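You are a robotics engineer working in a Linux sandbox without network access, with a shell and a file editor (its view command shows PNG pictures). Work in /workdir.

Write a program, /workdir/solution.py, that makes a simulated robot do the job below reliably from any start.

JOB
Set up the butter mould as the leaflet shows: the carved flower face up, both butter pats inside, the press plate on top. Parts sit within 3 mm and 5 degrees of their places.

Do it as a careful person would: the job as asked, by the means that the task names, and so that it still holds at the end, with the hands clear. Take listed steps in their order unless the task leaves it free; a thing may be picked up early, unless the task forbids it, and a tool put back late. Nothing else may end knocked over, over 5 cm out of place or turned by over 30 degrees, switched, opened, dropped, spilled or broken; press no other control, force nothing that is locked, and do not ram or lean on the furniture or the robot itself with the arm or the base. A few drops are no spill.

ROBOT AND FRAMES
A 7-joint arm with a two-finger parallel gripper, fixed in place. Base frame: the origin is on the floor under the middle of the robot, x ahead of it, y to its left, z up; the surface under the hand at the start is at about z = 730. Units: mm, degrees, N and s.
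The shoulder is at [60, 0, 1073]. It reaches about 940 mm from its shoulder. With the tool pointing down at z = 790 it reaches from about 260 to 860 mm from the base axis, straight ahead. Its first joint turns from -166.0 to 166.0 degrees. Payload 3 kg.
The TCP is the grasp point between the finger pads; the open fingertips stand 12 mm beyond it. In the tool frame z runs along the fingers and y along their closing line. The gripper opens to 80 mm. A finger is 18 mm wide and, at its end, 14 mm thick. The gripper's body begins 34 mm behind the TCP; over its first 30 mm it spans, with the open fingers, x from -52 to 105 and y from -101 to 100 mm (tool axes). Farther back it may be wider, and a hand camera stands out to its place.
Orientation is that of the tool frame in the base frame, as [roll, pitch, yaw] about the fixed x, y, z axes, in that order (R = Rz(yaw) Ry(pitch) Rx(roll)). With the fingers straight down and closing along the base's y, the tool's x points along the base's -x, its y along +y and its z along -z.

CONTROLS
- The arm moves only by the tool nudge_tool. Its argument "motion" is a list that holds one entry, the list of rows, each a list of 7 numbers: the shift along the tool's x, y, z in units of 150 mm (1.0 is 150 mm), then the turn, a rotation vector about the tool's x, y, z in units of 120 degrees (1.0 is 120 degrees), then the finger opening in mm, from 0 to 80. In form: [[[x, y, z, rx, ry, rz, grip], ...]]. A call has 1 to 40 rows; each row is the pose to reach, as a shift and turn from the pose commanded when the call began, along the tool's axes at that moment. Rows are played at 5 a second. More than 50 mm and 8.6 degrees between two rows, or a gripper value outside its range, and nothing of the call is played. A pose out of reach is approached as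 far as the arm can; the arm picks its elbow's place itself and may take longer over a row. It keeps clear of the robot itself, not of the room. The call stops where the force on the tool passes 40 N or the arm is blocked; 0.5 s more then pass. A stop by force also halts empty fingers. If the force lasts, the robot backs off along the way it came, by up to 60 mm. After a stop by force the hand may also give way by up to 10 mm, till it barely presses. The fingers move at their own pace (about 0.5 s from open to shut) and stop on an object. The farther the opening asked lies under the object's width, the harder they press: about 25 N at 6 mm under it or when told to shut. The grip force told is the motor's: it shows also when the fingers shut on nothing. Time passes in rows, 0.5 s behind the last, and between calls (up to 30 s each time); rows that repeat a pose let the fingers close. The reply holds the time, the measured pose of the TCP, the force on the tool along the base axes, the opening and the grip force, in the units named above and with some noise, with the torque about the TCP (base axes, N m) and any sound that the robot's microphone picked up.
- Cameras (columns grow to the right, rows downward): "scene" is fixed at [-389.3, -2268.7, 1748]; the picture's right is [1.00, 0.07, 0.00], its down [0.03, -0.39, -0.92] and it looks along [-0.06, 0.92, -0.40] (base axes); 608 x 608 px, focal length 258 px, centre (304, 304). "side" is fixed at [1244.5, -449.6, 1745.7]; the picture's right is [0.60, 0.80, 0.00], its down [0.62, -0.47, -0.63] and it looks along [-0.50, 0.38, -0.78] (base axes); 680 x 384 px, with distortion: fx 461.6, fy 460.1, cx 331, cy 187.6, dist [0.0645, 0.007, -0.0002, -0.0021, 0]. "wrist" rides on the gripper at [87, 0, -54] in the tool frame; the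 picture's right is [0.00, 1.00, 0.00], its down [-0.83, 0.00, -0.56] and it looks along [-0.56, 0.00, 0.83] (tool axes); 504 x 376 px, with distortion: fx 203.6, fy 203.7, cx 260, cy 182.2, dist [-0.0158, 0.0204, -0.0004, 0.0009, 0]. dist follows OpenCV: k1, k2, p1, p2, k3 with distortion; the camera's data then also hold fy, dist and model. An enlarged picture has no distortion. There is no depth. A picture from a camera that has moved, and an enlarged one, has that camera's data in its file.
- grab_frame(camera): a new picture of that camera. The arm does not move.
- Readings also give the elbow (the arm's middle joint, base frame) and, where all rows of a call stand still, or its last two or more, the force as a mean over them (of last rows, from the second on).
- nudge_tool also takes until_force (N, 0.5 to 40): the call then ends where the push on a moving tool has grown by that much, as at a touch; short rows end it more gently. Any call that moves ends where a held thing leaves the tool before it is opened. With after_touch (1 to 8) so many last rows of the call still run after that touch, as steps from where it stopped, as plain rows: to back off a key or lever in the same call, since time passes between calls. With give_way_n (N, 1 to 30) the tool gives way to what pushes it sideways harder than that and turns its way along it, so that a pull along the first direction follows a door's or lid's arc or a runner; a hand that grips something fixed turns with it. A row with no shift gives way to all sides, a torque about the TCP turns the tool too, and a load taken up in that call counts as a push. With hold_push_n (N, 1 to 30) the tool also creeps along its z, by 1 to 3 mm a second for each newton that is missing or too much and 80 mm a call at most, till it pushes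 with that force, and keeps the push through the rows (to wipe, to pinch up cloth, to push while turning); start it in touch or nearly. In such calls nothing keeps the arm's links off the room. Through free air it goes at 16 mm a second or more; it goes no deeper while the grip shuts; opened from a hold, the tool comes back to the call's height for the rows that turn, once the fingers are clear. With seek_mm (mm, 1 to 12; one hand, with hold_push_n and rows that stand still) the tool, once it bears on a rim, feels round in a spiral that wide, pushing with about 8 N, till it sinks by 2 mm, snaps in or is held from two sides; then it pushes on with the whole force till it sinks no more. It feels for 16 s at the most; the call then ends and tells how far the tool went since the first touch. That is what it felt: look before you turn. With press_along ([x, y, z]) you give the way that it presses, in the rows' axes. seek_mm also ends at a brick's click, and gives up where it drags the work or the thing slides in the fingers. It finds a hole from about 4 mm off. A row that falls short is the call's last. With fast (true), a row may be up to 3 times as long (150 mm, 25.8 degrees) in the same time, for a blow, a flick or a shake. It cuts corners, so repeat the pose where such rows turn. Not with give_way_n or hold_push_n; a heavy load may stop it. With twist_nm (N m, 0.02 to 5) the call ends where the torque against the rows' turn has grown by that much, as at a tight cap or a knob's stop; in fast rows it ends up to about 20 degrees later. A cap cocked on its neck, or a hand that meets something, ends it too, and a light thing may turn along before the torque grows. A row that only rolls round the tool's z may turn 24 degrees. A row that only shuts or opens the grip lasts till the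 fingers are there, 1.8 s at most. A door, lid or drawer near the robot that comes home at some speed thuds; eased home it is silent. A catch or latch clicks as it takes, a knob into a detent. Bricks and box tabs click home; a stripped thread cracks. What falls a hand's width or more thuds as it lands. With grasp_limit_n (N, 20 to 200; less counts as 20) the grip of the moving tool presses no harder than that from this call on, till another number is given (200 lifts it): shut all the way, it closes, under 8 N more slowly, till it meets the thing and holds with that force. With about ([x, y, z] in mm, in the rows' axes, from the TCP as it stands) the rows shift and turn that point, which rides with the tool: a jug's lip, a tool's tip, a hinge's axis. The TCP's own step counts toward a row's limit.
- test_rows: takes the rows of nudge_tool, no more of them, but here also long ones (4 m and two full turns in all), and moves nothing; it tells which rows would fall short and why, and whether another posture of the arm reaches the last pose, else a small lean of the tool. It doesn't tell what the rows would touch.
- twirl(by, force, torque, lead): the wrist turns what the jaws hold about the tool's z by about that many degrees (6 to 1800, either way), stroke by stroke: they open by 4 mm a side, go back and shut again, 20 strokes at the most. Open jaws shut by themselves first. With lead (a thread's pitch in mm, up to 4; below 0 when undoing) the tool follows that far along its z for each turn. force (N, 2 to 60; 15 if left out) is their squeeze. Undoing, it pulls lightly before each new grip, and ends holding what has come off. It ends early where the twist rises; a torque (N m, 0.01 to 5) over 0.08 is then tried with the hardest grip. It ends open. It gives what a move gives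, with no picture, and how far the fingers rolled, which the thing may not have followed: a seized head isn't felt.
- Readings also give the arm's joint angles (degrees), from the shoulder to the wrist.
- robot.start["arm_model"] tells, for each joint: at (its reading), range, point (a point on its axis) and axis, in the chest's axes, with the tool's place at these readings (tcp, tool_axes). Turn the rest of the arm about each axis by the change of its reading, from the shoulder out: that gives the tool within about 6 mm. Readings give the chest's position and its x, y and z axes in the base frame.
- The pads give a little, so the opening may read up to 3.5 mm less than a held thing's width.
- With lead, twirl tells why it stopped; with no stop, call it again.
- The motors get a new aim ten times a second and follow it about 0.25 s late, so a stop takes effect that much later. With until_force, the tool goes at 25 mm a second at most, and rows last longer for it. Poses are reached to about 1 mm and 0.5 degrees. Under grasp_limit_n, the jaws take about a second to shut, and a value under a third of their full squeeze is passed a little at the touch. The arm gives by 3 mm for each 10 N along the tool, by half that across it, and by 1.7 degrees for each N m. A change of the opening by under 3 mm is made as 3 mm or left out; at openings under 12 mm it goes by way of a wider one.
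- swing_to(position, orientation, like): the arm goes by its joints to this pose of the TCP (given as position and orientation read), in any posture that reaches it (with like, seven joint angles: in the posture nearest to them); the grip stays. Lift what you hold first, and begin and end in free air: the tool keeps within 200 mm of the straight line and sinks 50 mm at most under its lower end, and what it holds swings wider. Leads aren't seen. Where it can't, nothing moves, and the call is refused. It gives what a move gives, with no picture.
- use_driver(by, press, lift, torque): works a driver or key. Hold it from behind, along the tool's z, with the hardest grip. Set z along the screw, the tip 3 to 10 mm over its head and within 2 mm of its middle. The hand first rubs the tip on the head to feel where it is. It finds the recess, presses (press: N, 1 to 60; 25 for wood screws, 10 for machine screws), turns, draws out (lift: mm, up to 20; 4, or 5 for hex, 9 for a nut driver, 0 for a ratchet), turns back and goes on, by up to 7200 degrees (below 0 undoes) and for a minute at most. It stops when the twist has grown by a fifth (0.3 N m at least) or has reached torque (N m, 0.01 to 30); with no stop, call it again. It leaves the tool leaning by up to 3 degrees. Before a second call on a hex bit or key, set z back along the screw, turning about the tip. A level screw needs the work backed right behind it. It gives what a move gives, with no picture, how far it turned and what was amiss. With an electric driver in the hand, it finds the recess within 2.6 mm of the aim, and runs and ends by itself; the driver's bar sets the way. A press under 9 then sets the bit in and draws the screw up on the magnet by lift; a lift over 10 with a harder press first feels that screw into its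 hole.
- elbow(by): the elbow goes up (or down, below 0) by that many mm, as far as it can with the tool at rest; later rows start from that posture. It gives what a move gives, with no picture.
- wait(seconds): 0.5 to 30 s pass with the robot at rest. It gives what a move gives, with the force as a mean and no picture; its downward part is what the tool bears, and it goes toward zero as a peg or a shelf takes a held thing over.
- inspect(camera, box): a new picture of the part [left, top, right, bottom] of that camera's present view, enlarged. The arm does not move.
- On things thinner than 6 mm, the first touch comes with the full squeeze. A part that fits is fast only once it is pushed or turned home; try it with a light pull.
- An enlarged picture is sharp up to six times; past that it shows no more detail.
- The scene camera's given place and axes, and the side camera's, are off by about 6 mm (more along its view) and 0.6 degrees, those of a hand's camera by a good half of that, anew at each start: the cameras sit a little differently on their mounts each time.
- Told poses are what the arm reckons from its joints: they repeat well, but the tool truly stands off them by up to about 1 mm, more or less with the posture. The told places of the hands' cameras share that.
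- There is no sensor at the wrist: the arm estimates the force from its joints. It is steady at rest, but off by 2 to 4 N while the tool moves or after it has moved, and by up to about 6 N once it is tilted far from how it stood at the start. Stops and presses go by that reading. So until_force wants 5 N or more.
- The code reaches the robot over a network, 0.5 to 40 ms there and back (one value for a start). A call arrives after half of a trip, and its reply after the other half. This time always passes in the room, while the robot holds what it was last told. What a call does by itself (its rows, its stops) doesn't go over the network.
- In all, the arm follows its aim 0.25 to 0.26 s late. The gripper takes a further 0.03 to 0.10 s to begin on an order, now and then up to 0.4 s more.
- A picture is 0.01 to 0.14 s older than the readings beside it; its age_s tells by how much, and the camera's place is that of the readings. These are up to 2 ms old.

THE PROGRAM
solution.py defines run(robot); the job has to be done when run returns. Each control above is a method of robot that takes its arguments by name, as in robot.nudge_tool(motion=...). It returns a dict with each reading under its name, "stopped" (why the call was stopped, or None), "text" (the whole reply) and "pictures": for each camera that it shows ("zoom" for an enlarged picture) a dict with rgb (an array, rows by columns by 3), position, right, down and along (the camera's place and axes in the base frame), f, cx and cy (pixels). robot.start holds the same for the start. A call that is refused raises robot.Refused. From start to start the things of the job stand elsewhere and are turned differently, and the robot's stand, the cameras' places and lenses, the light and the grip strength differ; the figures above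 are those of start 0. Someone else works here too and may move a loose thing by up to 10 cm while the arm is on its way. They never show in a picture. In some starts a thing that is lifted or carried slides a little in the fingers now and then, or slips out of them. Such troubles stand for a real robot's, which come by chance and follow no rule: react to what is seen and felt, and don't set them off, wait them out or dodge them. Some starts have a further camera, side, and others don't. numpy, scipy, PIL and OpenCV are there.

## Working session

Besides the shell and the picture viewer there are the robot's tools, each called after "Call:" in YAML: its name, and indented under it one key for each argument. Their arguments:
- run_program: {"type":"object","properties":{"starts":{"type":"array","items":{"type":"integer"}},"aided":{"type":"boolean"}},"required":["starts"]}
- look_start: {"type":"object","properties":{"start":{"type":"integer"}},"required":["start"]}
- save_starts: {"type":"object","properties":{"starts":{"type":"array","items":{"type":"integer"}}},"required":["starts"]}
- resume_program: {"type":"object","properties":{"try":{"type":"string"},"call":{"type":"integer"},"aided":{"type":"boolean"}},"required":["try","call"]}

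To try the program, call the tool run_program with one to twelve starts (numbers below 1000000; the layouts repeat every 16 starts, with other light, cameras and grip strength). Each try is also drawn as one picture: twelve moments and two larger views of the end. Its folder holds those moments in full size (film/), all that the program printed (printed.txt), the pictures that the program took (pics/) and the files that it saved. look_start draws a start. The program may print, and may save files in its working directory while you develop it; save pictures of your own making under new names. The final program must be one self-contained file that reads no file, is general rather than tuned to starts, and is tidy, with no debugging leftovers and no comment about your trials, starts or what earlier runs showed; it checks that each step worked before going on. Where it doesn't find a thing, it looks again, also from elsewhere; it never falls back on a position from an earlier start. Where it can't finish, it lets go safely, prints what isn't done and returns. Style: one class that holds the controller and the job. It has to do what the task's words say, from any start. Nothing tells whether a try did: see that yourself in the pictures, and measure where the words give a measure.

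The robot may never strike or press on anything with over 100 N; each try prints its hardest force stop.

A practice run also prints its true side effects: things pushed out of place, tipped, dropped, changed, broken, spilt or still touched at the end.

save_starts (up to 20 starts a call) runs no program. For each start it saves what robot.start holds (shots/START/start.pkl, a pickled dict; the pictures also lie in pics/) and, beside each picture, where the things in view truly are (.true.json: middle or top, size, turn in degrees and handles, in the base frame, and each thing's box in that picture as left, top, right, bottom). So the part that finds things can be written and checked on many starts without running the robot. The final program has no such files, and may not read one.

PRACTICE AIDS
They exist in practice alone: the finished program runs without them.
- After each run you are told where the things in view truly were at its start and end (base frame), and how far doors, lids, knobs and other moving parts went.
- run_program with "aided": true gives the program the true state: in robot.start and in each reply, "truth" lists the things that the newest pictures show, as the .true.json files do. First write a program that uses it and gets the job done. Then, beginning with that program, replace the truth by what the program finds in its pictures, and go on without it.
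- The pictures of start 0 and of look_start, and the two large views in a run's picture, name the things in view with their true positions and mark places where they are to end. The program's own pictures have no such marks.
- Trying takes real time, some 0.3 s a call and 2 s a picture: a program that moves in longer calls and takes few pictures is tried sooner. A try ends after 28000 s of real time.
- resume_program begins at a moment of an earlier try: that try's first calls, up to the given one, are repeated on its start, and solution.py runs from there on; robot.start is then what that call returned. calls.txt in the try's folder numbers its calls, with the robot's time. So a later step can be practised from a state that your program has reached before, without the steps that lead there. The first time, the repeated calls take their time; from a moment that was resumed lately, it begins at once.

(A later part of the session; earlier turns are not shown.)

```bash
cd /workdir && grep -v "fit#" runs/009_start6/log.txt | cut -c1-230 | head -30; echo; awk '/> install/{f=1} f' runs/009_start7/log.txt | cut -c1-215 | sed 's/ g=[0-9.]* / /' | head -150
```

```text
> find_mould t=0
    play 13  [ 577.   169.2 1048.9] err [ 0.21 -0.62  0.12  0.2   0.1   0.05] gap=79.9 g=0.2 F=[1.3, 0.0, 0.4] roll=0 str=492 J=[43, 1, -25, 121, 0, 58, 0] 
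    play 8  [ 398.9   -0.4 1109.9] err [ 1.1 -0.4  0.1  0.   0.   0. ] gap=79.9 g=0.0 F=[0.2, -0.3, -0.1] roll=-0 str=350 J=[30, -44, -25, 149, -18, 73, 17] 
    play 8  [ 576.3  165.8 1048.8] err [ 0.38  0.49  0.22  0.2   0.1  -0.09] gap=79.9 g=0.0 F=[-1.4, -2.2, 0.3] roll=0 str=490 J=[46, 0, -28, 121, 0, 58, 0] 
    play 10  [ 282.7  282.4 1109.8] err [ 0.41 -0.21  0.2  -0.1  -0.1   0.2 ] gap=79.9 g=0.1 F=[-0.9, -0.5, 0.9] roll=7 str=365 J=[61, -36, -8, 147, -5, 69, 11] 
    play 10  [ 576.6  160.2 1048.6] err [ 0.28 -0.8   0.42 -0.2  -0.    0.17] gap=79.9 g=0.0 F=[-0.1, -0.9, 0.8] roll=0 str=488 J=[46, 0, -28, 122, 0, 58, 0] 
    play 16  [ 282.5 -282.9 1110.2] err [ 0.2  -0.28 -0.2  -0.2  -0.1  -0.1 ] gap=79.9 g=0.1 F=[0.9, -0.4, -1.1] roll=-7 str=365 J=[1, -50, -42, 145, -32, 79, 22] 
    play 20  [  25.6  337.6 1110. ] err [ 0.34  0.04  0.   -0.1  -0.1  -0.17] gap=79.9 g=0.1 F=[0.7, -1.4, 0.5] roll=18 str=350 J=[57, -48, 32, 148, 24, 76, -4] 
    play 2  [  -0.3  400.6 1109.9] err [-0.6  0.3  0.1  0.  -0.  -0.1] gap=79.9 g=0.0 F=[-0.8, -0.9, 0.4] roll=8 str=400 J=[59, -33, 34, 139, 19, 70, -8] 
    play 13  [-400.7  587.1 1055.7] err [ 6.19 -2.94 -1.07  0.3   0.    0.42] gap=79.9 g=0.0 F=[0.2, -1.8, 0.3] roll=0 str=685 J=[106, 45, 38, 61, -26, 81, 11]  out of reach, approached as far as the arm can: row 13 (row 13: the a
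! find_mould: RuntimeError('the arm fell short of a pose')
Traceback (most recent call last):
  File "solution.py", line 1152, in run
    _job.work()
    ~~~~~~~~~^^
  File "solution.py", line 1075, in work
    views = self.find_mould()
  File "solution.py", line 1111, in g
    r = f(self, *a, **k)
  File "solution.py", line 807, in find_mould
    self.face(board[:3, 3], 0, 400, 25)
    ~~~~~~~~~^^^^^^^^^^^^^^^^^^^^^^^^^^
  File "solution.py", line 796, in face
    self.travel(tool)
    ~~~~~~~~~~~^^^^^^
  File "solution.py", line 747, in travel
    self.move(start, end, stride=25 if self.held else 40)
    ~~~~~~~~~^^^^^^^^^^^^^^^^^^^^^^^^^^^^^^^^^^^^^^^^^^^^
  File "solution.py", line 727, in move
    return any(self.play(path[at:at + 20], touch) for at in range(0, len(path), 20))

> install flower t=69
> plan t=69
< plan flower cost=2.39 grip=[ 0.  0. 14.  0.  0.  0.] w=54 open=78.0 rel=66 target=[  0.  -0.  30.   0.   0. 180.]
> pick t=69
    play 14  [178.99 104.55  95.74] err [ 0.25 -0.12  0.82  0.03 -0.11  0.1 ] gap=79.9 F=[0.0, 1.3, 0.5] roll=-3 str=607 J=[10, 44, -16, 92, 15, 46, -12] 
    play 3 T [178.85 104.97  70.34] err [-0.06  0.08  0.19  0.03 -0.11  0.  ] gap=79.9 F=[0.3, 0.8, 0.3] roll=-3 str=610 J=[10, 47, -15, 91, 16, 44, -12] 
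      fit#47 flower v [17] [178.67 105.15   1.31   0.16  -0.34  90.13] d [-0.13  0.43 -0.    0.09  0.13 -0.01] s=1.00 n=127
      fit#48 flower v [17] [178.67 105.2    1.2    0.15  -0.36  90.14] d [ 0.06  0.    0.35 -0.   -0.06  0.  ] s=1.00 n=127
> plan t=86
< plan flower cost=2.39 grip=[ 0.  0. 14.  0.  0.  0.] w=54 open=78.0 rel=66 target=[  0.  -0.  30.   0.   0. 180.]
    play 3  [178.72 105.31  40.14] err [-0.3  -0.13  0.12  0.1  -0.24 -0.01] gap=79.9 F=[0.6, 1.7, -0.2] roll=-3 str=613 J=[9, 50, -14, 90, 16, 42, -12] 
    play 5 T [178.37 105.01  17.64] err [-0.2   0.13  0.68  0.2   0.02  0.09] gap=79.9 F=[-0.4, 1.2, 0.6] roll=-3 str=618 J=[8, 53, -14, 88, 16, 41, -12] 
    play 1 T [178.68 105.12  15.74] err [-0.21  0.1   0.15 -0.2  -0.12  0.08] gap=79.9 F=[0.0, 0.6, -0.2] roll=-3 str=617 J=[8, 53, -13, 88, 17, 41, -13] 
    play 4  [179.48 105.12  15.94] err [-0.21 -0.7  -0.06 -0.1  -0.02  0.08] gap=53.6 F=[-0.9, 1.0, 1.3] roll=-3 str=618 J=[8, 53, -13, 88, 17, 41, -13] 
    play 5  [179.04 104.64  33.34] err [ 0.19 -0.3   0.54 -0.1  -0.02  0.08] gap=53.6 F=[0.0, 0.9, -0.2] roll=-3 str=614 J=[8, 51, -14, 89, 16, 42, -12] 
< pick gap=53.6
> insert 0 t=94
    play 18  [ 0.47 -0.25 86.04] err [ 0.57  0.05 -0.04 -0.24 -0.17  0.26] gap=53.6 F=[-1.4, 0.7, 0.0] roll=-76 str=522 J=[10, 31, 3, 114, -2, 35, -75] 
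    play 2 T [ 0.41 -0.17 69.44] err [ 0.47  0.05  0.56 -0.04 -0.17 -0.04] gap=53.6 F=[1.1, 1.1, -0.3] roll=-77 str=522 J=[10, 33, 3, 114, -2, 33, -75] 
> see_work flower 0 t=100
      fit#49 flower v [18] [  0.03   0.09  55.17   0.09   0.06 179.91] d [ 0.34 -0.27 -0.27  0.    0.11 -0.13] s=0.99 n=110
      fit#50 flower v [18] [  0.01   0.1   55.17   0.1    0.06 179.91] d [ 0.35 -0.27 -0.28  0.    0.11 -0.13] s=0.99 n=110
      fit#51 sole v [18] [-0.08  0.2   0.15  0.03 -0.05 -0.04] d [-0.08  0.2   0.15  0.03 -0.05 -0.04] s=0.99 n=102
< see_work seat [-0.  0. 30.  0.  0.  0.] grip [-0.37  0.27 14.27 -0.   -0.11  0.13]
    play 3 T [ 0.37 -0.39 56.99] err [ 0.49  0.12 -0.16 -0.   -0.28  0.01] gap=53.6 F=[-0.3, 1.6, 0.6] roll=-77 str=524 J=[10, 34, 3, 114, -3, 32, -75] 
> see_work flower 0 t=101
      fit#52 flower v [19] [ -0.22   0.41  42.98   1.71  -0.21 179.78] d [ 0.2  -0.51  0.26 -0.1  -0.97 -0.16] s=0.97 n=111
      fit#53 flower v [19] [ -0.15   0.63  43.09   1.72  -0.32 179.48] d [ 0.12 -0.73  0.36 -0.17 -0.98 -0.46] s=0.95 n=110
      fit#54 sole v [19] [ 0.09  0.16 -0.13  0.03 -0.05  0.01] d [ 0.09  0.16 -0.13  0.03 -0.05  0.01] s=0.98 n=146
< see_work seat [ 0.  0. 30.  0.  0.  0.] grip [-0.34  0.76 14.02  0.1   0.86  0.29]
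    play 2 T [ 0.24 -0.41 52.22] err [ 0.38 -0.27  0.63  0.   -0.12  0.23] gap=53.6 F=[0.7, 1.6, 0.3] roll=-76 str=526 J=[11, 35, 2, 113, -4, 32, -74] 
    play 1 T [ 0.14 -1.01 52.12] err [ 0.19 -0.05  0.03  0.12  0.04 -0.05] gap=53.6 F=[0.8, 1.0, 0.0] roll=-77 str=525 J=[11, 35, 2, 114, -4, 32, -74] 
    play 2 T [-0.06 -1.19 45.62] err [-0.21  0.36  0.43  0.13  0.    0.18] gap=53.6 F=[-0.5, 1.2, 1.6] roll=-76 str=526 J=[11, 36, 2, 113, -4, 31, -74] 
    play 1 T [ 0.44  0.02 44.82] err [-0.05 -0.39 -2.88  0.14 -0.04  0.3 ] gap=53.6 F=[-0.5, 1.1, 0.9] roll=-76 str=527 J=[11, 36, 2, 113, -4, 31, -74] stopped in row 2: the force on the tool changed by as mu
< insert held at [  0.09   0.78  30.8    0.06  -0.02 179.88]
> let_go 66 t=106
    play 4  [ 0.44  0.02 44.82] err [0. 0. 0. 0. 0. 0.] gap=65.7 F=[-0.4, 1.3, 0.5] roll=-76 str=527 J=[11, 36, 2, 113, -4, 31, -74] 
    play 4  [ 0.23  0.04 65.12] err [-0.2  -0.1  -0.17 -0.    0.   -0.  ] gap=65.7 F=[1.0, 1.3, -0.6] roll=-76 str=524 J=[11, 34, 2, 114, -4, 33, -74] 
    play 3  [  0.41  -0.42 110.12] err [ 0.    0.2  -0.17  0.   -0.   -0.  ] gap=79.7 F=[-0.3, 2.2, 0.8] roll=-76 str=521 J=[10, 28, 3, 114, -4, 38, -74] 
    play 4  [ -7.23   0.93 200.12] err [ 0.3  -0.26 -0.29  0.   -0.3   0.06] gap=79.7 F=[0.0, 0.7, 0.0] roll=-78 str=527 J=[9, 19, 5, 113, -2, 48, -76] 
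      fit#55 sole v [21] [-0.38 -0.38 -0.3   0.01 -0.03  0.03] d [-0.38 -0.38 -0.3   0.01 -0.03  0.03] s=0.98 n=233
      fit#56 flower v [20, 21] [   0.71    0.52   31.35    0.37    0.47 -179.92] d [-0.22  0.65  1.05 -0.3   0.3   0.24] s=0.97 n=246
> misfit 0 t=112
< misfit [1.59 0.39]
< install ok
> install side t=112
> plan t=112
< plan side cost=1.21 grip=[  0.   0.  64.   0.   0. 180.] w=12 open=36.0 rel=24 target=[  0.  34.  20.  -0.   0. 180.]
> plan t=112
< plan side cost=0.49 grip=[  0.   0.  64.   0.   0. 180.] w=12 open=36.0 rel=24 target=[ -0. -34.  20.   0.   0.   0.]
> plan t=112
< plan side cost=1.92 grip=[  0.     0.    68.5   11.77   0.   179.61] w=12 open=36.0 rel=24 target=[  0.  34.  20.  -0.   0. 180.]
> plan t=112
< plan side cost=1.13 grip=[  0.     0.    68.5   11.77   0.   179.61] w=12 open=36.0 rel=24 target=[ -0. -34.  20.   0.   0.   0.]
> pick t=112
    play 8  [-254.98   92.08  134.96] err [-0.38  0.25 -0.79  0.04  0.03  0.07] gap=79.7 F=[0.4, 1.8, -0.5] roll=-61 str=688 J=[23, 57, 9, 61, -2, 59, -61] 
      fit#57 side v [22] [-254.68   91.43    3.24   -0.9    -0.49   -0.02] d [-0.3  -1.56  0.62 -1.26 -0.22 -0.  ] s=0.98 n=140
      fit#58 side v [22] [-255.41   92.8     2.57    0.17   -0.06   -0.06] d [-0.39  0.64  0.   -0.03 -0.07 -0.04] s=1.00 n=140
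> plan t=117
< plan side cost=1.13 grip=[  0.     0.    68.5   11.77   0.   179.61] w=12 open=36.0 rel=24 target=[ -0. -34.  20.   0.   0.   0.]
    play 3  [-255.39   92.49  104.06] err [ 0.05  0.01 -0.38  0.13 -0.27  0.  ] gap=35.6 F=[0.0, 1.8, -0.4] roll=-61 str=689 J=[23, 60, 10, 60, -2, 56, -61] 
    play 6 T [-255.89   92.49   74.66] err [-0.42  0.11 -0.91 -0.23 -0.03  0.11] gap=35.6 F=[-0.4, 0.7, 0.4] roll=-61 str=693 J=[24, 64, 9, 58, -2, 56, -61] 
    play 1 T [-255.29   92.9    70.86] err [-0.2  -0.19 -0.72 -0.1  -0.3   0.11] gap=35.6 F=[0.2, 1.9, 0.4] roll=-61 str=691 J=[23, 63, 10, 59, -2, 54, -61] 
    play 4  [-255.29   92.6    70.46] err [-0.15  0.11 -0.32 -0.21 -0.3   0.01] gap=12.0 F=[-0.6, 0.7, 1.6] roll=-62 str=691 J=[23, 64, 10, 59, -2, 54, -61] 
    play 5  [-255.19   92.84   88.36] err [-0.04 -0.18 -0.24 -0.1  -0.3   0.11] gap=12.0 F=[-0.3, 1.5, -1.4] roll=-61 str=690 J=[23, 62, 10, 60, -2, 55, -61] 
< pick gap=12.0
> insert 1 t=126
    play 16  [  0.03 -35.01 165.  ] err [ 0.06  0.55  0.27 -0.09 -0.3   0.03] gap=12.0 F=[-0.5, 1.4, -0.4] roll=-78 str=481 J=[4, 17, 10, 123, 8, 39, -83] 
    play 5 T [ -0.28 -34.55 118.7 ] err [-0.3   0.25 -0.16 -0.09 -0.3   0.03] gap=12.0 F=[0.7, 2.1, -1.0] roll=-78 str=480 J=[4, 23, 10, 123, 7, 33, -84] 
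> see_work side 1 t=132
      fit#59 side v [23] [ -0.73 -34.1   51.02  -0.13  -0.04  -0.12] d [-0.09  0.57  0.81 -0.03 -0.34 -0.1 ] s=0.97 n=110
      fit#60 side v [23] [ -0.37 -34.11  51.17  -0.15  -0.13  -0.11] d [ 0.26  0.55  0.97 -0.05 -0.44 -0.09] s=0.97 n=107
      fit#61 sole v [23] [-0.37  0.4   0.02  0.   -0.05 -0.01] d [-0.37  0.4   0.02  0.   -0.05 -0.01] s=0.99 n=131
< see_work seat [ -0.  -34.2  20.    0.    0.    0. ] grip [   0.5    -0.61   67.68  -12.3     0.04 -179.48]
    play 3 T [  0.98 -34.69 103.48] err [ 0.19  0.08 -0.02 -0.21 -0.31  0.16] gap=12.0 F=[-0.9, 1.8, -0.6] roll=-78 str=481 J=[4, 25, 9, 123, 7, 31, -84] 
> see_work side 1 t=134
      fit#62 side v [24] [  0.46 -34.55  36.07  -0.18  -0.09  -0.08] d [-0.02 -0.31  0.28 -0.04 -0.1   0.02] s=0.98 n=107
      fit#63 side v [24] [ -1.2  -34.48  36.81  -0.14   0.92  -0.11] d [-1.67 -0.25  1.02 -0.01  0.92 -0.  ] s=0.98 n=111
      fit#64 sole v [24] [-0.41 -0.15  0.05  0.01 -0.04 -0.01] d [-0.41 -0.15  0.05  0.01 -0.04 -0.01] s=0.99 n=126
< see_work seat [ -0.  -34.2  20.   -0.   -0.   -0. ] grip [   0.64   -0.35   67.41  -12.46    0.11 -179.49]
    play 1 T [  0.17 -34.92 100.53] err [-0.31  0.4  -0.09  0.1  -0.15  0.15] gap=12.0 F=[-0.8, 2.3, -0.7] roll=-78 str=479 J=[4, 25, 9, 124, 7, 30, -84] 
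    play 1 T [  1.56 -34.71  98.33] err [ 0.66  0.53  0.36  0.07 -0.1  -0.15] gap=12.0 F=[0.2, 1.9, -0.2] roll=-79 str=481 J=[4, 25, 10, 123, 7, 30, -84] 
    play 2 T [ -0.04 -34.1   93.74] err [-0.07  0.06  0.12 -0.1   0.06 -0.05] gap=12.0 F=[-0.3, 1.5, -0.5] roll=-78 str=482 J=[4, 26, 9, 123, 7, 30, -84] 
    play 2 T [  0.35 -34.28  88.14] err [-0.8  -0.22 -3.04 -0.06  0.21  0.14] gap=12.0 F=[0.9, 2.0, 0.9] roll=-78 str=482 J=[4, 27, 9, 123, 7, 29, -84] stopped in row 3: the force on the tool changed by as mu
< insert held at [ -0.11 -33.91  20.73   0.01  -0.16  -0.2 ]
> let_go 24 t=138
    play 4  [  0.35 -34.28  88.14] err [ 0.   0.   0.  -0.1  0.   0. ] gap=23.9 F=[1.0, 2.2, 0.5] roll=-78 str=482 J=[4, 27, 9, 123, 7, 29, -84] 
    play 5  [  0.79 -34.57 117.13] err [ 0.4   0.2  -0.02 -0.1   0.    0.  ] gap=23.9 F=[0.2, 1.7, 0.0] roll=-78 str=480 J=[3, 23, 10, 124, 7, 33, -83] 
    play 3  [  0.76 -35.02 161.93] err [ 0.33  0.5   0.19 -0.1   0.    0.  ] gap=79.9 F=[-0.9, 1.5, 0.2] roll=-78 str=481 J=[3, 18, 10, 123, 7, 38, -83] 
    play 3  [ -7.75 -34.73 221.05] err [-0.25  0.5  -0.21 -0.    0.   -0.21] gap=79.9 F=[-0.9, 2.3, -0.3] roll=-79 str=497 J=[7, 12, 9, 120, -3, 48, -77] 
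      fit#65 sole v [26] [ 1.05 -0.19 -0.04 -0.01 -0.02  0.04] d [ 1.05 -0.19 -0.04 -0.01 -0.02  0.04] s=0.98 n=204
      fit#66 side v [25, 26] [ -0.02 -34.22  20.45  -0.11  -0.48  -0.25] d [ 1.16 -0.49  0.41 -0.14 -0.34 -0.01] s=0.99 n=306
> misfit 1 t=144
< misfit [0.58 0.55]
< install ok
> install side t=144
> plan t=144
< plan side cost=1.21 grip=[  0.   0.  64.   0.   0. 180.] w=12 open=36.0 rel=24 target=[  0.  34.  20.  -0.   0. 180.]
> pick t=144
    play 8  [-254.66   35.99  138.77] err [-0.02  0.32  0.21  0.03  0.03 -0.2 ] gap=79.9 F=[0.6, 1.8, 0.2] roll=-58 str=654 J=[25, 48, 10, 76, -9, 57, -53] 
    play 1 T [-254.47   35.91  133.97] err [ 0.18  0.42  0.28  0.03  0.03 -0.2 ] gap=79.9 F=[0.4, 1.9, 1.0] roll=-58 str=653 J=[25, 48, 10, 76, -9, 57, -53] 
      fit#67 side v [27] [-254.99   35.69    3.36   -0.7    -0.5    -0.02] d [-0.18 -1.05  0.23 -0.87 -0.54 -0.14] s=0.98 n=144
      fit#68 side v [27] [-255.66   36.83    2.75    0.18    0.02   -0.04] d [-0.26  0.54 -0.04 -0.01 -0.08 -0.02] s=0.99 n=144
> plan t=148
< plan side cost=1.21 grip=[  0.   0.  64.   0.   0. 180.] w=12 open=36.0 rel=24 target=[  0.  34.  20.  -0.   0. 180.]
    play 3  [-256.33   36.21  103.48] err [-0.76  0.3   0.41  0.01 -0.08  0.14] gap=35.6 F=[0.7, 1.5, 1.0] roll=-57 str=655 J=[25, 51, 10, 76, -10, 54, -53] 
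    play 7 T [-254.79   36.43   69.98] err [ 0.08  0.49  0.19  0.03 -0.16  0.28] gap=35.6 F=[0.2, 2.1, 1.2] roll=-57 str=656 J=[25, 54, 10, 75, -10, 52, -52] 
    play 1 T [-255.89   36.74   67.08] err [-0.18  0.37 -0.14  0.04 -0.24 -0.18] gap=35.6 F=[1.1, 2.4, 0.7] roll=-58 str=657 J=[25, 55, 10, 75, -10, 51, -53] 
    play 4  [-255.79   36.74   67.08] err [-0.08  0.37 -0.14  0.04 -0.24 -0.18] gap=12.0 F=[1.6, 2.4, 0.8] roll=-58 str=657 J=[25, 55, 10, 75, -10, 51, -53] 
    play 5  [-255.66   36.98   84.28] err [ 0.02  0.08  0.66  0.04 -0.24 -0.18] gap=12.0 F=[0.2, 2.6, -1.5] roll=-58 str=656 J=[25, 53, 10, 75, -10, 53, -53] 
< pick gap=12.0
> insert 0 t=156
    play 20  [-114.19   34.76  177.32] err [ 0.36 -0.32  0.59 -0.18 -0.1  -0.12] gap=12.0 F=[-0.1, 2.1, -1.8] roll=31 str=590 J=[30, 32, -9, 97, 6, 52, 28] 
    play 13  [  0.41  34.19 177.41] err [-0.24  0.32  0.29  0.    0.1   0.18] gap=12.0 F=[1.0, 2.1, -0.1] roll=103 str=556 J=[35, 28, -24, 106, 15, 49, 94] 
    play 7 T [  0.2   34.41 113.71] err [-0.14  0.32  0.29  0.    0.1   0.08] gap=12.0 F=[0.3, 1.4, -0.3] roll=103 str=553 J=[33, 34, -22, 106, 18, 43, 92] 
> see_work side 0 t=168
      fit#69 side v [28] [ -1.55  34.29  50.21   0.18   0.03 179.77] d [ 1.63  0.12  0.5   0.01 -0.01 -0.15] s=0.98 n=98
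      fit#70 side v [28] [ -1.9   34.3   50.28   0.42   0.02 179.78] d [ 1.98  0.12  0.57  0.01 -0.16 -0.14] s=0.98 n=99
      fit#71 sole v [28] [0.   0.26 0.4  0.   0.04 0.17] d [0.   0.26 0.4  0.   0.04 0.17] s=0.94 n=44
< see_work seat [  0.   34.2  20.    0.   -0.  180. ] grip [  -1.62   -0.11   63.5    -0.02   -0.02 -179.85]
    play 3 T [ 1.69 33.7  99.6 ] err [-0.2  -0.24  0.2   0.12  0.07 -0.02] gap=12.0 F=[0.0, 1.8, -0.7] roll=102 str=553 J=[32, 36, -21, 106, 18, 42, 91] 
> see_work side 0 t=169
      fit#72 side v [29] [   0.29   33.84   36.37    0.28   -0.22 -179.86] d [-0.18 -0.39  0.27  0.02  0.15  0.03] s=0.99 n=96
      fit#73 side v [29] [   0.44   33.84   36.46    0.45   -0.23 -179.86] d [-0.33 -0.38  0.36  0.03  0.25  0.03] s=0.99 n=96
      fit#74 sole v [29] [ 0.   -0.05  0.28  0.    0.04  0.11] d [ 0.   -0.05  0.28  0.    0.04  0.11] s=0.91 n=41
< see_work seat [  0.   34.2  20.   -0.   -0.  180. ] grip [  -1.6     0.31   63.23    0.21   -0.06 -179.89]
    play 1 T [ 1.59 34.16 96.02] err [-0.19  0.07  0.4   0.27 -0.14 -0.05] gap=12.0 F=[0.3, 1.5, -1.1] roll=102 str=554 J=[32, 36, -21, 106, 19, 41, 90] 
    play 1 T [ 1.39 34.06 94.92] err [ 0.03  0.28  0.21  0.11 -0.06 -0.07] gap=12.0 F=[0.5, 2.0, -1.1] roll=102 str=553 J=[32, 36, -20, 106, 19, 41, 90] 
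    play 2 T [ 1.59 33.87 92.32] err [ 0.06  0.28 -2.88 -0.05 -0.08  0.  ] gap=12.0 F=[-0.2, 1.8, 0.6] roll=102 str=553 J=[32, 37, -20, 106, 19, 40, 90] stopped in row 3: the force on the tool changed by as m
    play 3  [  1.59  33.83 103.12] err [-0.    0.    0.11  0.    0.1  -0.1 ] gap=12.0 F=[-0.3, 2.6, -1.5] roll=102 str=552 J=[32, 35, -21, 106, 18, 41, 90] 
> see_work side 0 t=173
      fit#75 side v [30] [  -0.02   34.24   39.85   -0.07    0.23 -179.95] d [-0.08  0.07 -0.05  0.01  0.04  0.03] s=0.99 n=96
      fit#76 side v [30] [  -0.38   34.26   40.02    0.01    0.24 -179.93] d [0.27 0.05 0.13 0.   0.09 0.04] s=0.98 n=94
      fit#77 sole v [30] [ 0.   -0.06  0.1   0.    0.03 -0.04] d [ 0.   -0.06  0.1   0.    0.03 -0.04] s=0.84 n=41
< see_work seat [ -0.   34.2  20.    0.   -0.  180. ] grip [  -1.56    0.25   63.27    0.27   -0.08 -179.91]
    play 1 T [ 1.81 34.11 99.02] err [-0.25  0.21  0.36 -0.14  0.11 -0.2 ] gap=12.0 F=[-0.1, 1.9, -1.1] roll=102 str=552 J=[32, 36, -21, 106, 19, 41, 90] 
> see_work side 0 t=174
      fit#78 side v [31] [  -0.42   34.33   35.74    0.08    0.25 -179.9 ] d [ 0.65  0.19 -0.01 -0.01  0.06  0.  ] s=0.99 n=97
      fit#79 side v [31] [  -0.6    34.33   35.73   -0.05    0.25 -179.9 ] d [ 0.84  0.19 -0.01 -0.01 -0.02  0.01] s=0.99 n=97
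      fit#80 sole v [31] [-0.   -0.07 -0.13 -0.    0.03  0.01] d [-0.   -0.07 -0.13 -0.    0.03  0.01] s=0.95 n=40
< see_work seat [ -0.   34.2  20.   -0.   -0.  180. ] grip [  -2.28    0.05   63.28    0.37   -0.06 -179.92]
    play 1 T [ 1.47 34.09 96.05] err [0.55 0.19 0.6  0.02 0.05 0.01] gap=12.0 F=[0.2, 2.5, -1.2] roll=102 str=554 J=[32, 36, -21, 106, 19, 41, 91] 
    play 1 T [ 2.47 34.29 94.75] err [ 0.36  0.38  0.63  0.18 -0.    0.22] gap=12.0 F=[0.4, 2.6, -1.1] roll=102 str=554 J=[32, 36, -21, 106, 19, 41, 90] 
    play 2 T [ 2.47 33.91 89.65] err [ 0.17  0.16  0.26  0.42 -0.05  0.13] gap=12.0 F=[0.9, 1.5, -0.7] roll=102 str=554 J=[32, 37, -20, 106, 19, 41, 90] 
    play 2 T [ 2.58 34.03 84.05] err [-0.11  0.05 -3.    0.15  0.09  0.14] gap=12.0 F=[-0.2, 1.3, 1.1] roll=102 str=553 J=[31, 37, -20, 106, 20, 40, 90] stopped in row 3: the force on the tool changed by as m
< insert held at [  0.16  34.36  20.77   0.19  -0.4  179.99]
> let_go 24 t=179
    play 4  [ 2.58 34.03 84.05] err [0. 0. 0. 0. 0. 0.] gap=23.9 F=[0.2, 1.1, 1.0] roll=102 str=553 J=[31, 37, -20, 106, 20, 40, 90] 
    play 6  [  2.65  33.62 116.85] err [-0.1  -0.3   0.21  0.   -0.    0.  ] gap=23.9 F=[0.2, 1.5, 0.9] roll=102 str=551 J=[32, 34, -21, 107, 18, 42, 91] 
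    play 3  [  2.52  33.67 161.55] err [-0.   -0.1   0.51  0.   -0.    0.  ] gap=79.9 F=[0.8, 1.7, -0.1] roll=102 str=552 J=[33, 29, -23, 106, 16, 47, 92] 
```

```bash
cd /workdir && cat build.sh && wc -l src/*.py && cat src/geo.py
```

```text
#!/bin/bash
cd /workdir; cat src/geo.py src/fit.py src/plan.py src/job.py > solution.py
[ "$1" = final ] || cat src/dev.py >> solution.py
python3 -c "import ast;ast.parse(open('solution.py').read())"
   74 src/dev.py
  294 src/fit.py
  188 src/geo.py
  431 src/job.py
  170 src/plan.py
  115 src/survey_dev.py
 1272 total
"""Sets up the butter mould as the leaflet shows, guided by the wrist camera and by touch.

Lengths are in mm and angles in degrees; poses are 4 x 4 matrices. A part's origin is the middle
of its underside. The mould's frame is the sole's: x along it, y towards the leaflet, z up.
A body is a record of a shape and its pose.
"""
from itertools import permutations, product
from types import SimpleNamespace as Record

import cv2
import numpy as np
from scipy.ndimage import gaussian_filter1d, maximum_filter1d
from scipy.optimize import least_squares
from scipy.spatial.transform import Rotation

UP = np.array([0.0, 0.0, 1.0])
BOTH = (1, -1)


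# ---------------------------------------------------------------- poses

def pose(position=(0, 0, 0), rotation=None):
    matrix = np.eye(4)
    matrix[:3, 3] = position
    if rotation is not None:
        matrix[:3, :3] = rotation
    return matrix


def shift(x=0.0, y=0.0, z=0.0):
    return pose((x, y, z))


def turn(axis, angle):
    return pose(rotation=Rotation.from_euler(axis, angle, degrees=True).as_matrix())


def inverse(frame):
    return pose(-frame[:3, :3].T @ frame[:3, 3], frame[:3, :3].T)


def carry(frame, points):
    return np.asarray(points, float) @ frame[:3, :3].T + frame[:3, 3]


def from_step(step):
    """The pose of a shift and a rotation vector, given as six numbers."""
    return pose(step[:3], Rotation.from_rotvec(step[3:], degrees=True).as_matrix())


def to_step(frame):
    return np.r_[frame[:3, 3], Rotation.from_matrix(frame[:3, :3]).as_rotvec(degrees=True)]


def apart(first, second):
    """The distance and the angle between two poses."""
    return np.linalg.norm(to_step(inverse(first) @ second).reshape(2, 3), axis=1)


def unit(vectors):
    return vectors / np.maximum(np.linalg.norm(vectors, axis=-1, keepdims=True), 1e-9)


def heading(vectors):
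    return np.degrees(np.arctan2(vectors[..., 1], vectors[..., 0]))


def wrap(angle):
    return (angle + 180) % 360 - 180


def lattice(*axes):
    """All combinations of the given values, one to a row."""
    return np.stack(np.meshgrid(*axes, indexing="ij"), -1).reshape(-1, len(axes)).astype(float)


# ---------------------------------------------------------------- shapes made of boxes

def box(x0, x1, y0, y1, z0, z1):
    return np.sort(np.array([[x0, y0, z0], [x1, y1, z1]], float), axis=0)


def bounds_of(boxes):
    return np.array([boxes[:, 0].min(0), boxes[:, 1].max(0)])


def inside(points, boxes):
    return ((points[..., None, :] > boxes[:, 0]) & (points[..., None, :] < boxes[:, 1])).all(-1).any(-1)


def ray_spans(starts, rays, boxes):
    """How far along each ray it enters and leaves each box."""
    starts, rays = starts[..., None, :], np.where(np.abs(rays) < 1e-9, 1e-9, rays)[..., None, :]
    first, second = (boxes[:, 0] - starts) / rays, (boxes[:, 1] - starts) / rays
    return np.minimum(first, second).max(-1), np.maximum(first, second).min(-1)


def surface(boxes, spacing):
    """Points on the outer faces of a set of boxes, and the normals there."""
    points, normals = [], []
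    for corners, axis, end in product(boxes, range(3), range(2)):
        lines = [np.linspace(low, high, int(np.ceil((high - low) / spacing)) + 1) for low, high in corners.T]
        lines[axis] = corners[end, axis:axis + 1]
        points.append(lattice(*lines))
        normals.append(np.tile(np.eye(3)[axis] * (2 * end - 1), (len(points[-1]), 1)))
    points, normals = np.vstack(points), np.vstack(normals)
    outer = ~inside(points + 0.1 * normals, boxes + [[-0.01], [0.01]])
    return points[outer], normals[outer]


def outer_edges(grid, filled, bevel, spacing):
    """Points along the convex edges of a grid's filled cells: place, direction and both normals."""
    edges, axes = [], np.eye(3)
    for along in range(3):
        first, second = (along + 1) % 3, (along + 2) % 3
        padded = np.pad(filled.transpose(first, second, along), 1)
        for i, j, a, b in product(range(len(grid[first])), range(len(grid[second])), range(2), range(2)):
            around = padded[i:i + 2, j:j + 2]
            convex = around[a, b] & (around.sum((0, 1)) == 1)
            for low, high in grid[along][np.flatnonzero(np.diff(convex))].reshape(-1, 2):
                low, high = low + bevel + 0.5, high - bevel - 0.5
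                count = int(np.clip(round((high - low) / spacing), 2, 40))
                for at in low + (np.arange(count) + 0.5) / count * (high - low):
                    point = grid[first][i] * axes[first] + grid[second][j] * axes[second] + at * axes[along]
                    edges.append([point, axes[along], (1 - 2 * a) * axes[first], (1 - 2 * b) * axes[second]])
    return np.array(edges)


def make_shape(solid, cuts=(), extras=(), bevel=1.0, spacing=3.0):
    """The shape of a box less some cuts. Extras hide and collide, but give no edges to fit."""
    every = np.array([solid, *cuts])
    grid = [np.unique(every[:, :, axis]) for axis in range(3)]
    cells = np.stack(np.meshgrid(*[(line[1:] + line[:-1]) / 2 for line in grid], indexing="ij"), -1)
    filled = ~inside(cells, every[1:])
    boxes, left = [], filled.copy()
    while left.any():
        low = np.argwhere(left)[0]
        high = low + 1
        for axis, more in enumerate(np.eye(3, dtype=int)):
            while high[axis] < left.shape[axis] and filled[tuple(map(slice, low, high + more))].all():
                high += more
        left[tuple(map(slice, low, high))] = False
        boxes.append([[grid[axis][i] for axis, i in enumerate(end)] for end in (low, high)])
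    skin, normals = surface(np.array(boxes), 2 * spacing)
    boxes = np.array([*boxes, *extras])
    return Record(boxes=boxes, bevel=bevel, edges=outer_edges(grid, filled, bevel, spacing), skin=skin,
                  normals=normals, middle=solid.mean(0), bounds=bounds_of(boxes))


def corners_of(body):
    return carry(body.pose, lattice(*body.shape.bounds.T))


# ---------------------------------------------------------------- the things of the job

TABLE_HEIGHT, BOARD_THICKNESS = 730.0, 10.0
WORK_BOARD = make_shape(box(-380, 380, -140, 140, -BOARD_THICKNESS, 0), spacing=20, bevel=0.3,
                        extras=[box(-325, -185, 3, 107, 0, 16), box(-343, -237, -99, -51, 0, 16)])
LEAFLET = make_shape(box(-210, 210, 0, 3, 0, 305), extras=[box(-210, 210, 3, 150, 0, 305)], bevel=0, spacing=6)
LEAFLET_ZONE = make_shape(box(-350, 350, -18, 160, 0, 320), spacing=100)
LEAFLET_PLACE = shift(0, 170, -BOARD_THICKNESS) @ turn("x", -30)
SOLE = make_shape(box(-125, 125, -65, 65, 0, 30), [box(-101, 101, 27 * s, 41 * s, 20, 30) for s in BOTH],
                  [box(28 * s, 36 * s, -4, 4, 30, 36) for s in BOTH], bevel=0.3, spacing=4)
PLATE = box(-53, 53, -27, 27, 0, 14)
KNOB_HEIGHT = 41.0
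SHAPES = {
    "flower": make_shape(PLATE),
    "side": make_shape(box(-100, 100, -6, 6, 0, 76),
                       [box(75 * s, 93 * s, -6, 6, 64, 76) for s in BOTH]
                       + [box(53.5 * s, 65.5 * s, 1, 6, 0, 76) for s in BOTH]),
    "end": make_shape(box(-5, 5, -32.5, 32.5, 0, 66)),
    "clamp": make_shape(box(-8, 8, -53, 53, 0, 52), [box(-8, 8, -41, 41, 0, 24)]),
    "pat": make_shape(box(-24.5, 24.5, -25, 25, 0, 42), bevel=3.5),
    "press": make_shape(PLATE, extras=[box(-8, 8, -8, 8, 14, 28), box(-15, 15, -15, 15, 28, 54)]),
}

# Colours of upward faces as logarithms, less the sole's: red/green, blue/green, least and most green.
COLOURS = {
    "flower": (-0.18, 0.03, 0.35, 1.1),
    "side": (-0.13, 0.03, 0.35, 1.1),
    "end": (-0.08, 0.19, -0.7, 0.3),
    "clamp": (0.63, 0.37, -1.1, 0.0),
    "pat": (-0.20, -0.28, 0.3, 1.2),
    "press": (-0.14, 0.05, 0.3, 1.0),
    "knob": (-0.06, 0.17, -1.2, 0.1),
}
PALE_WOOD = ("flower", "side", "press")
```

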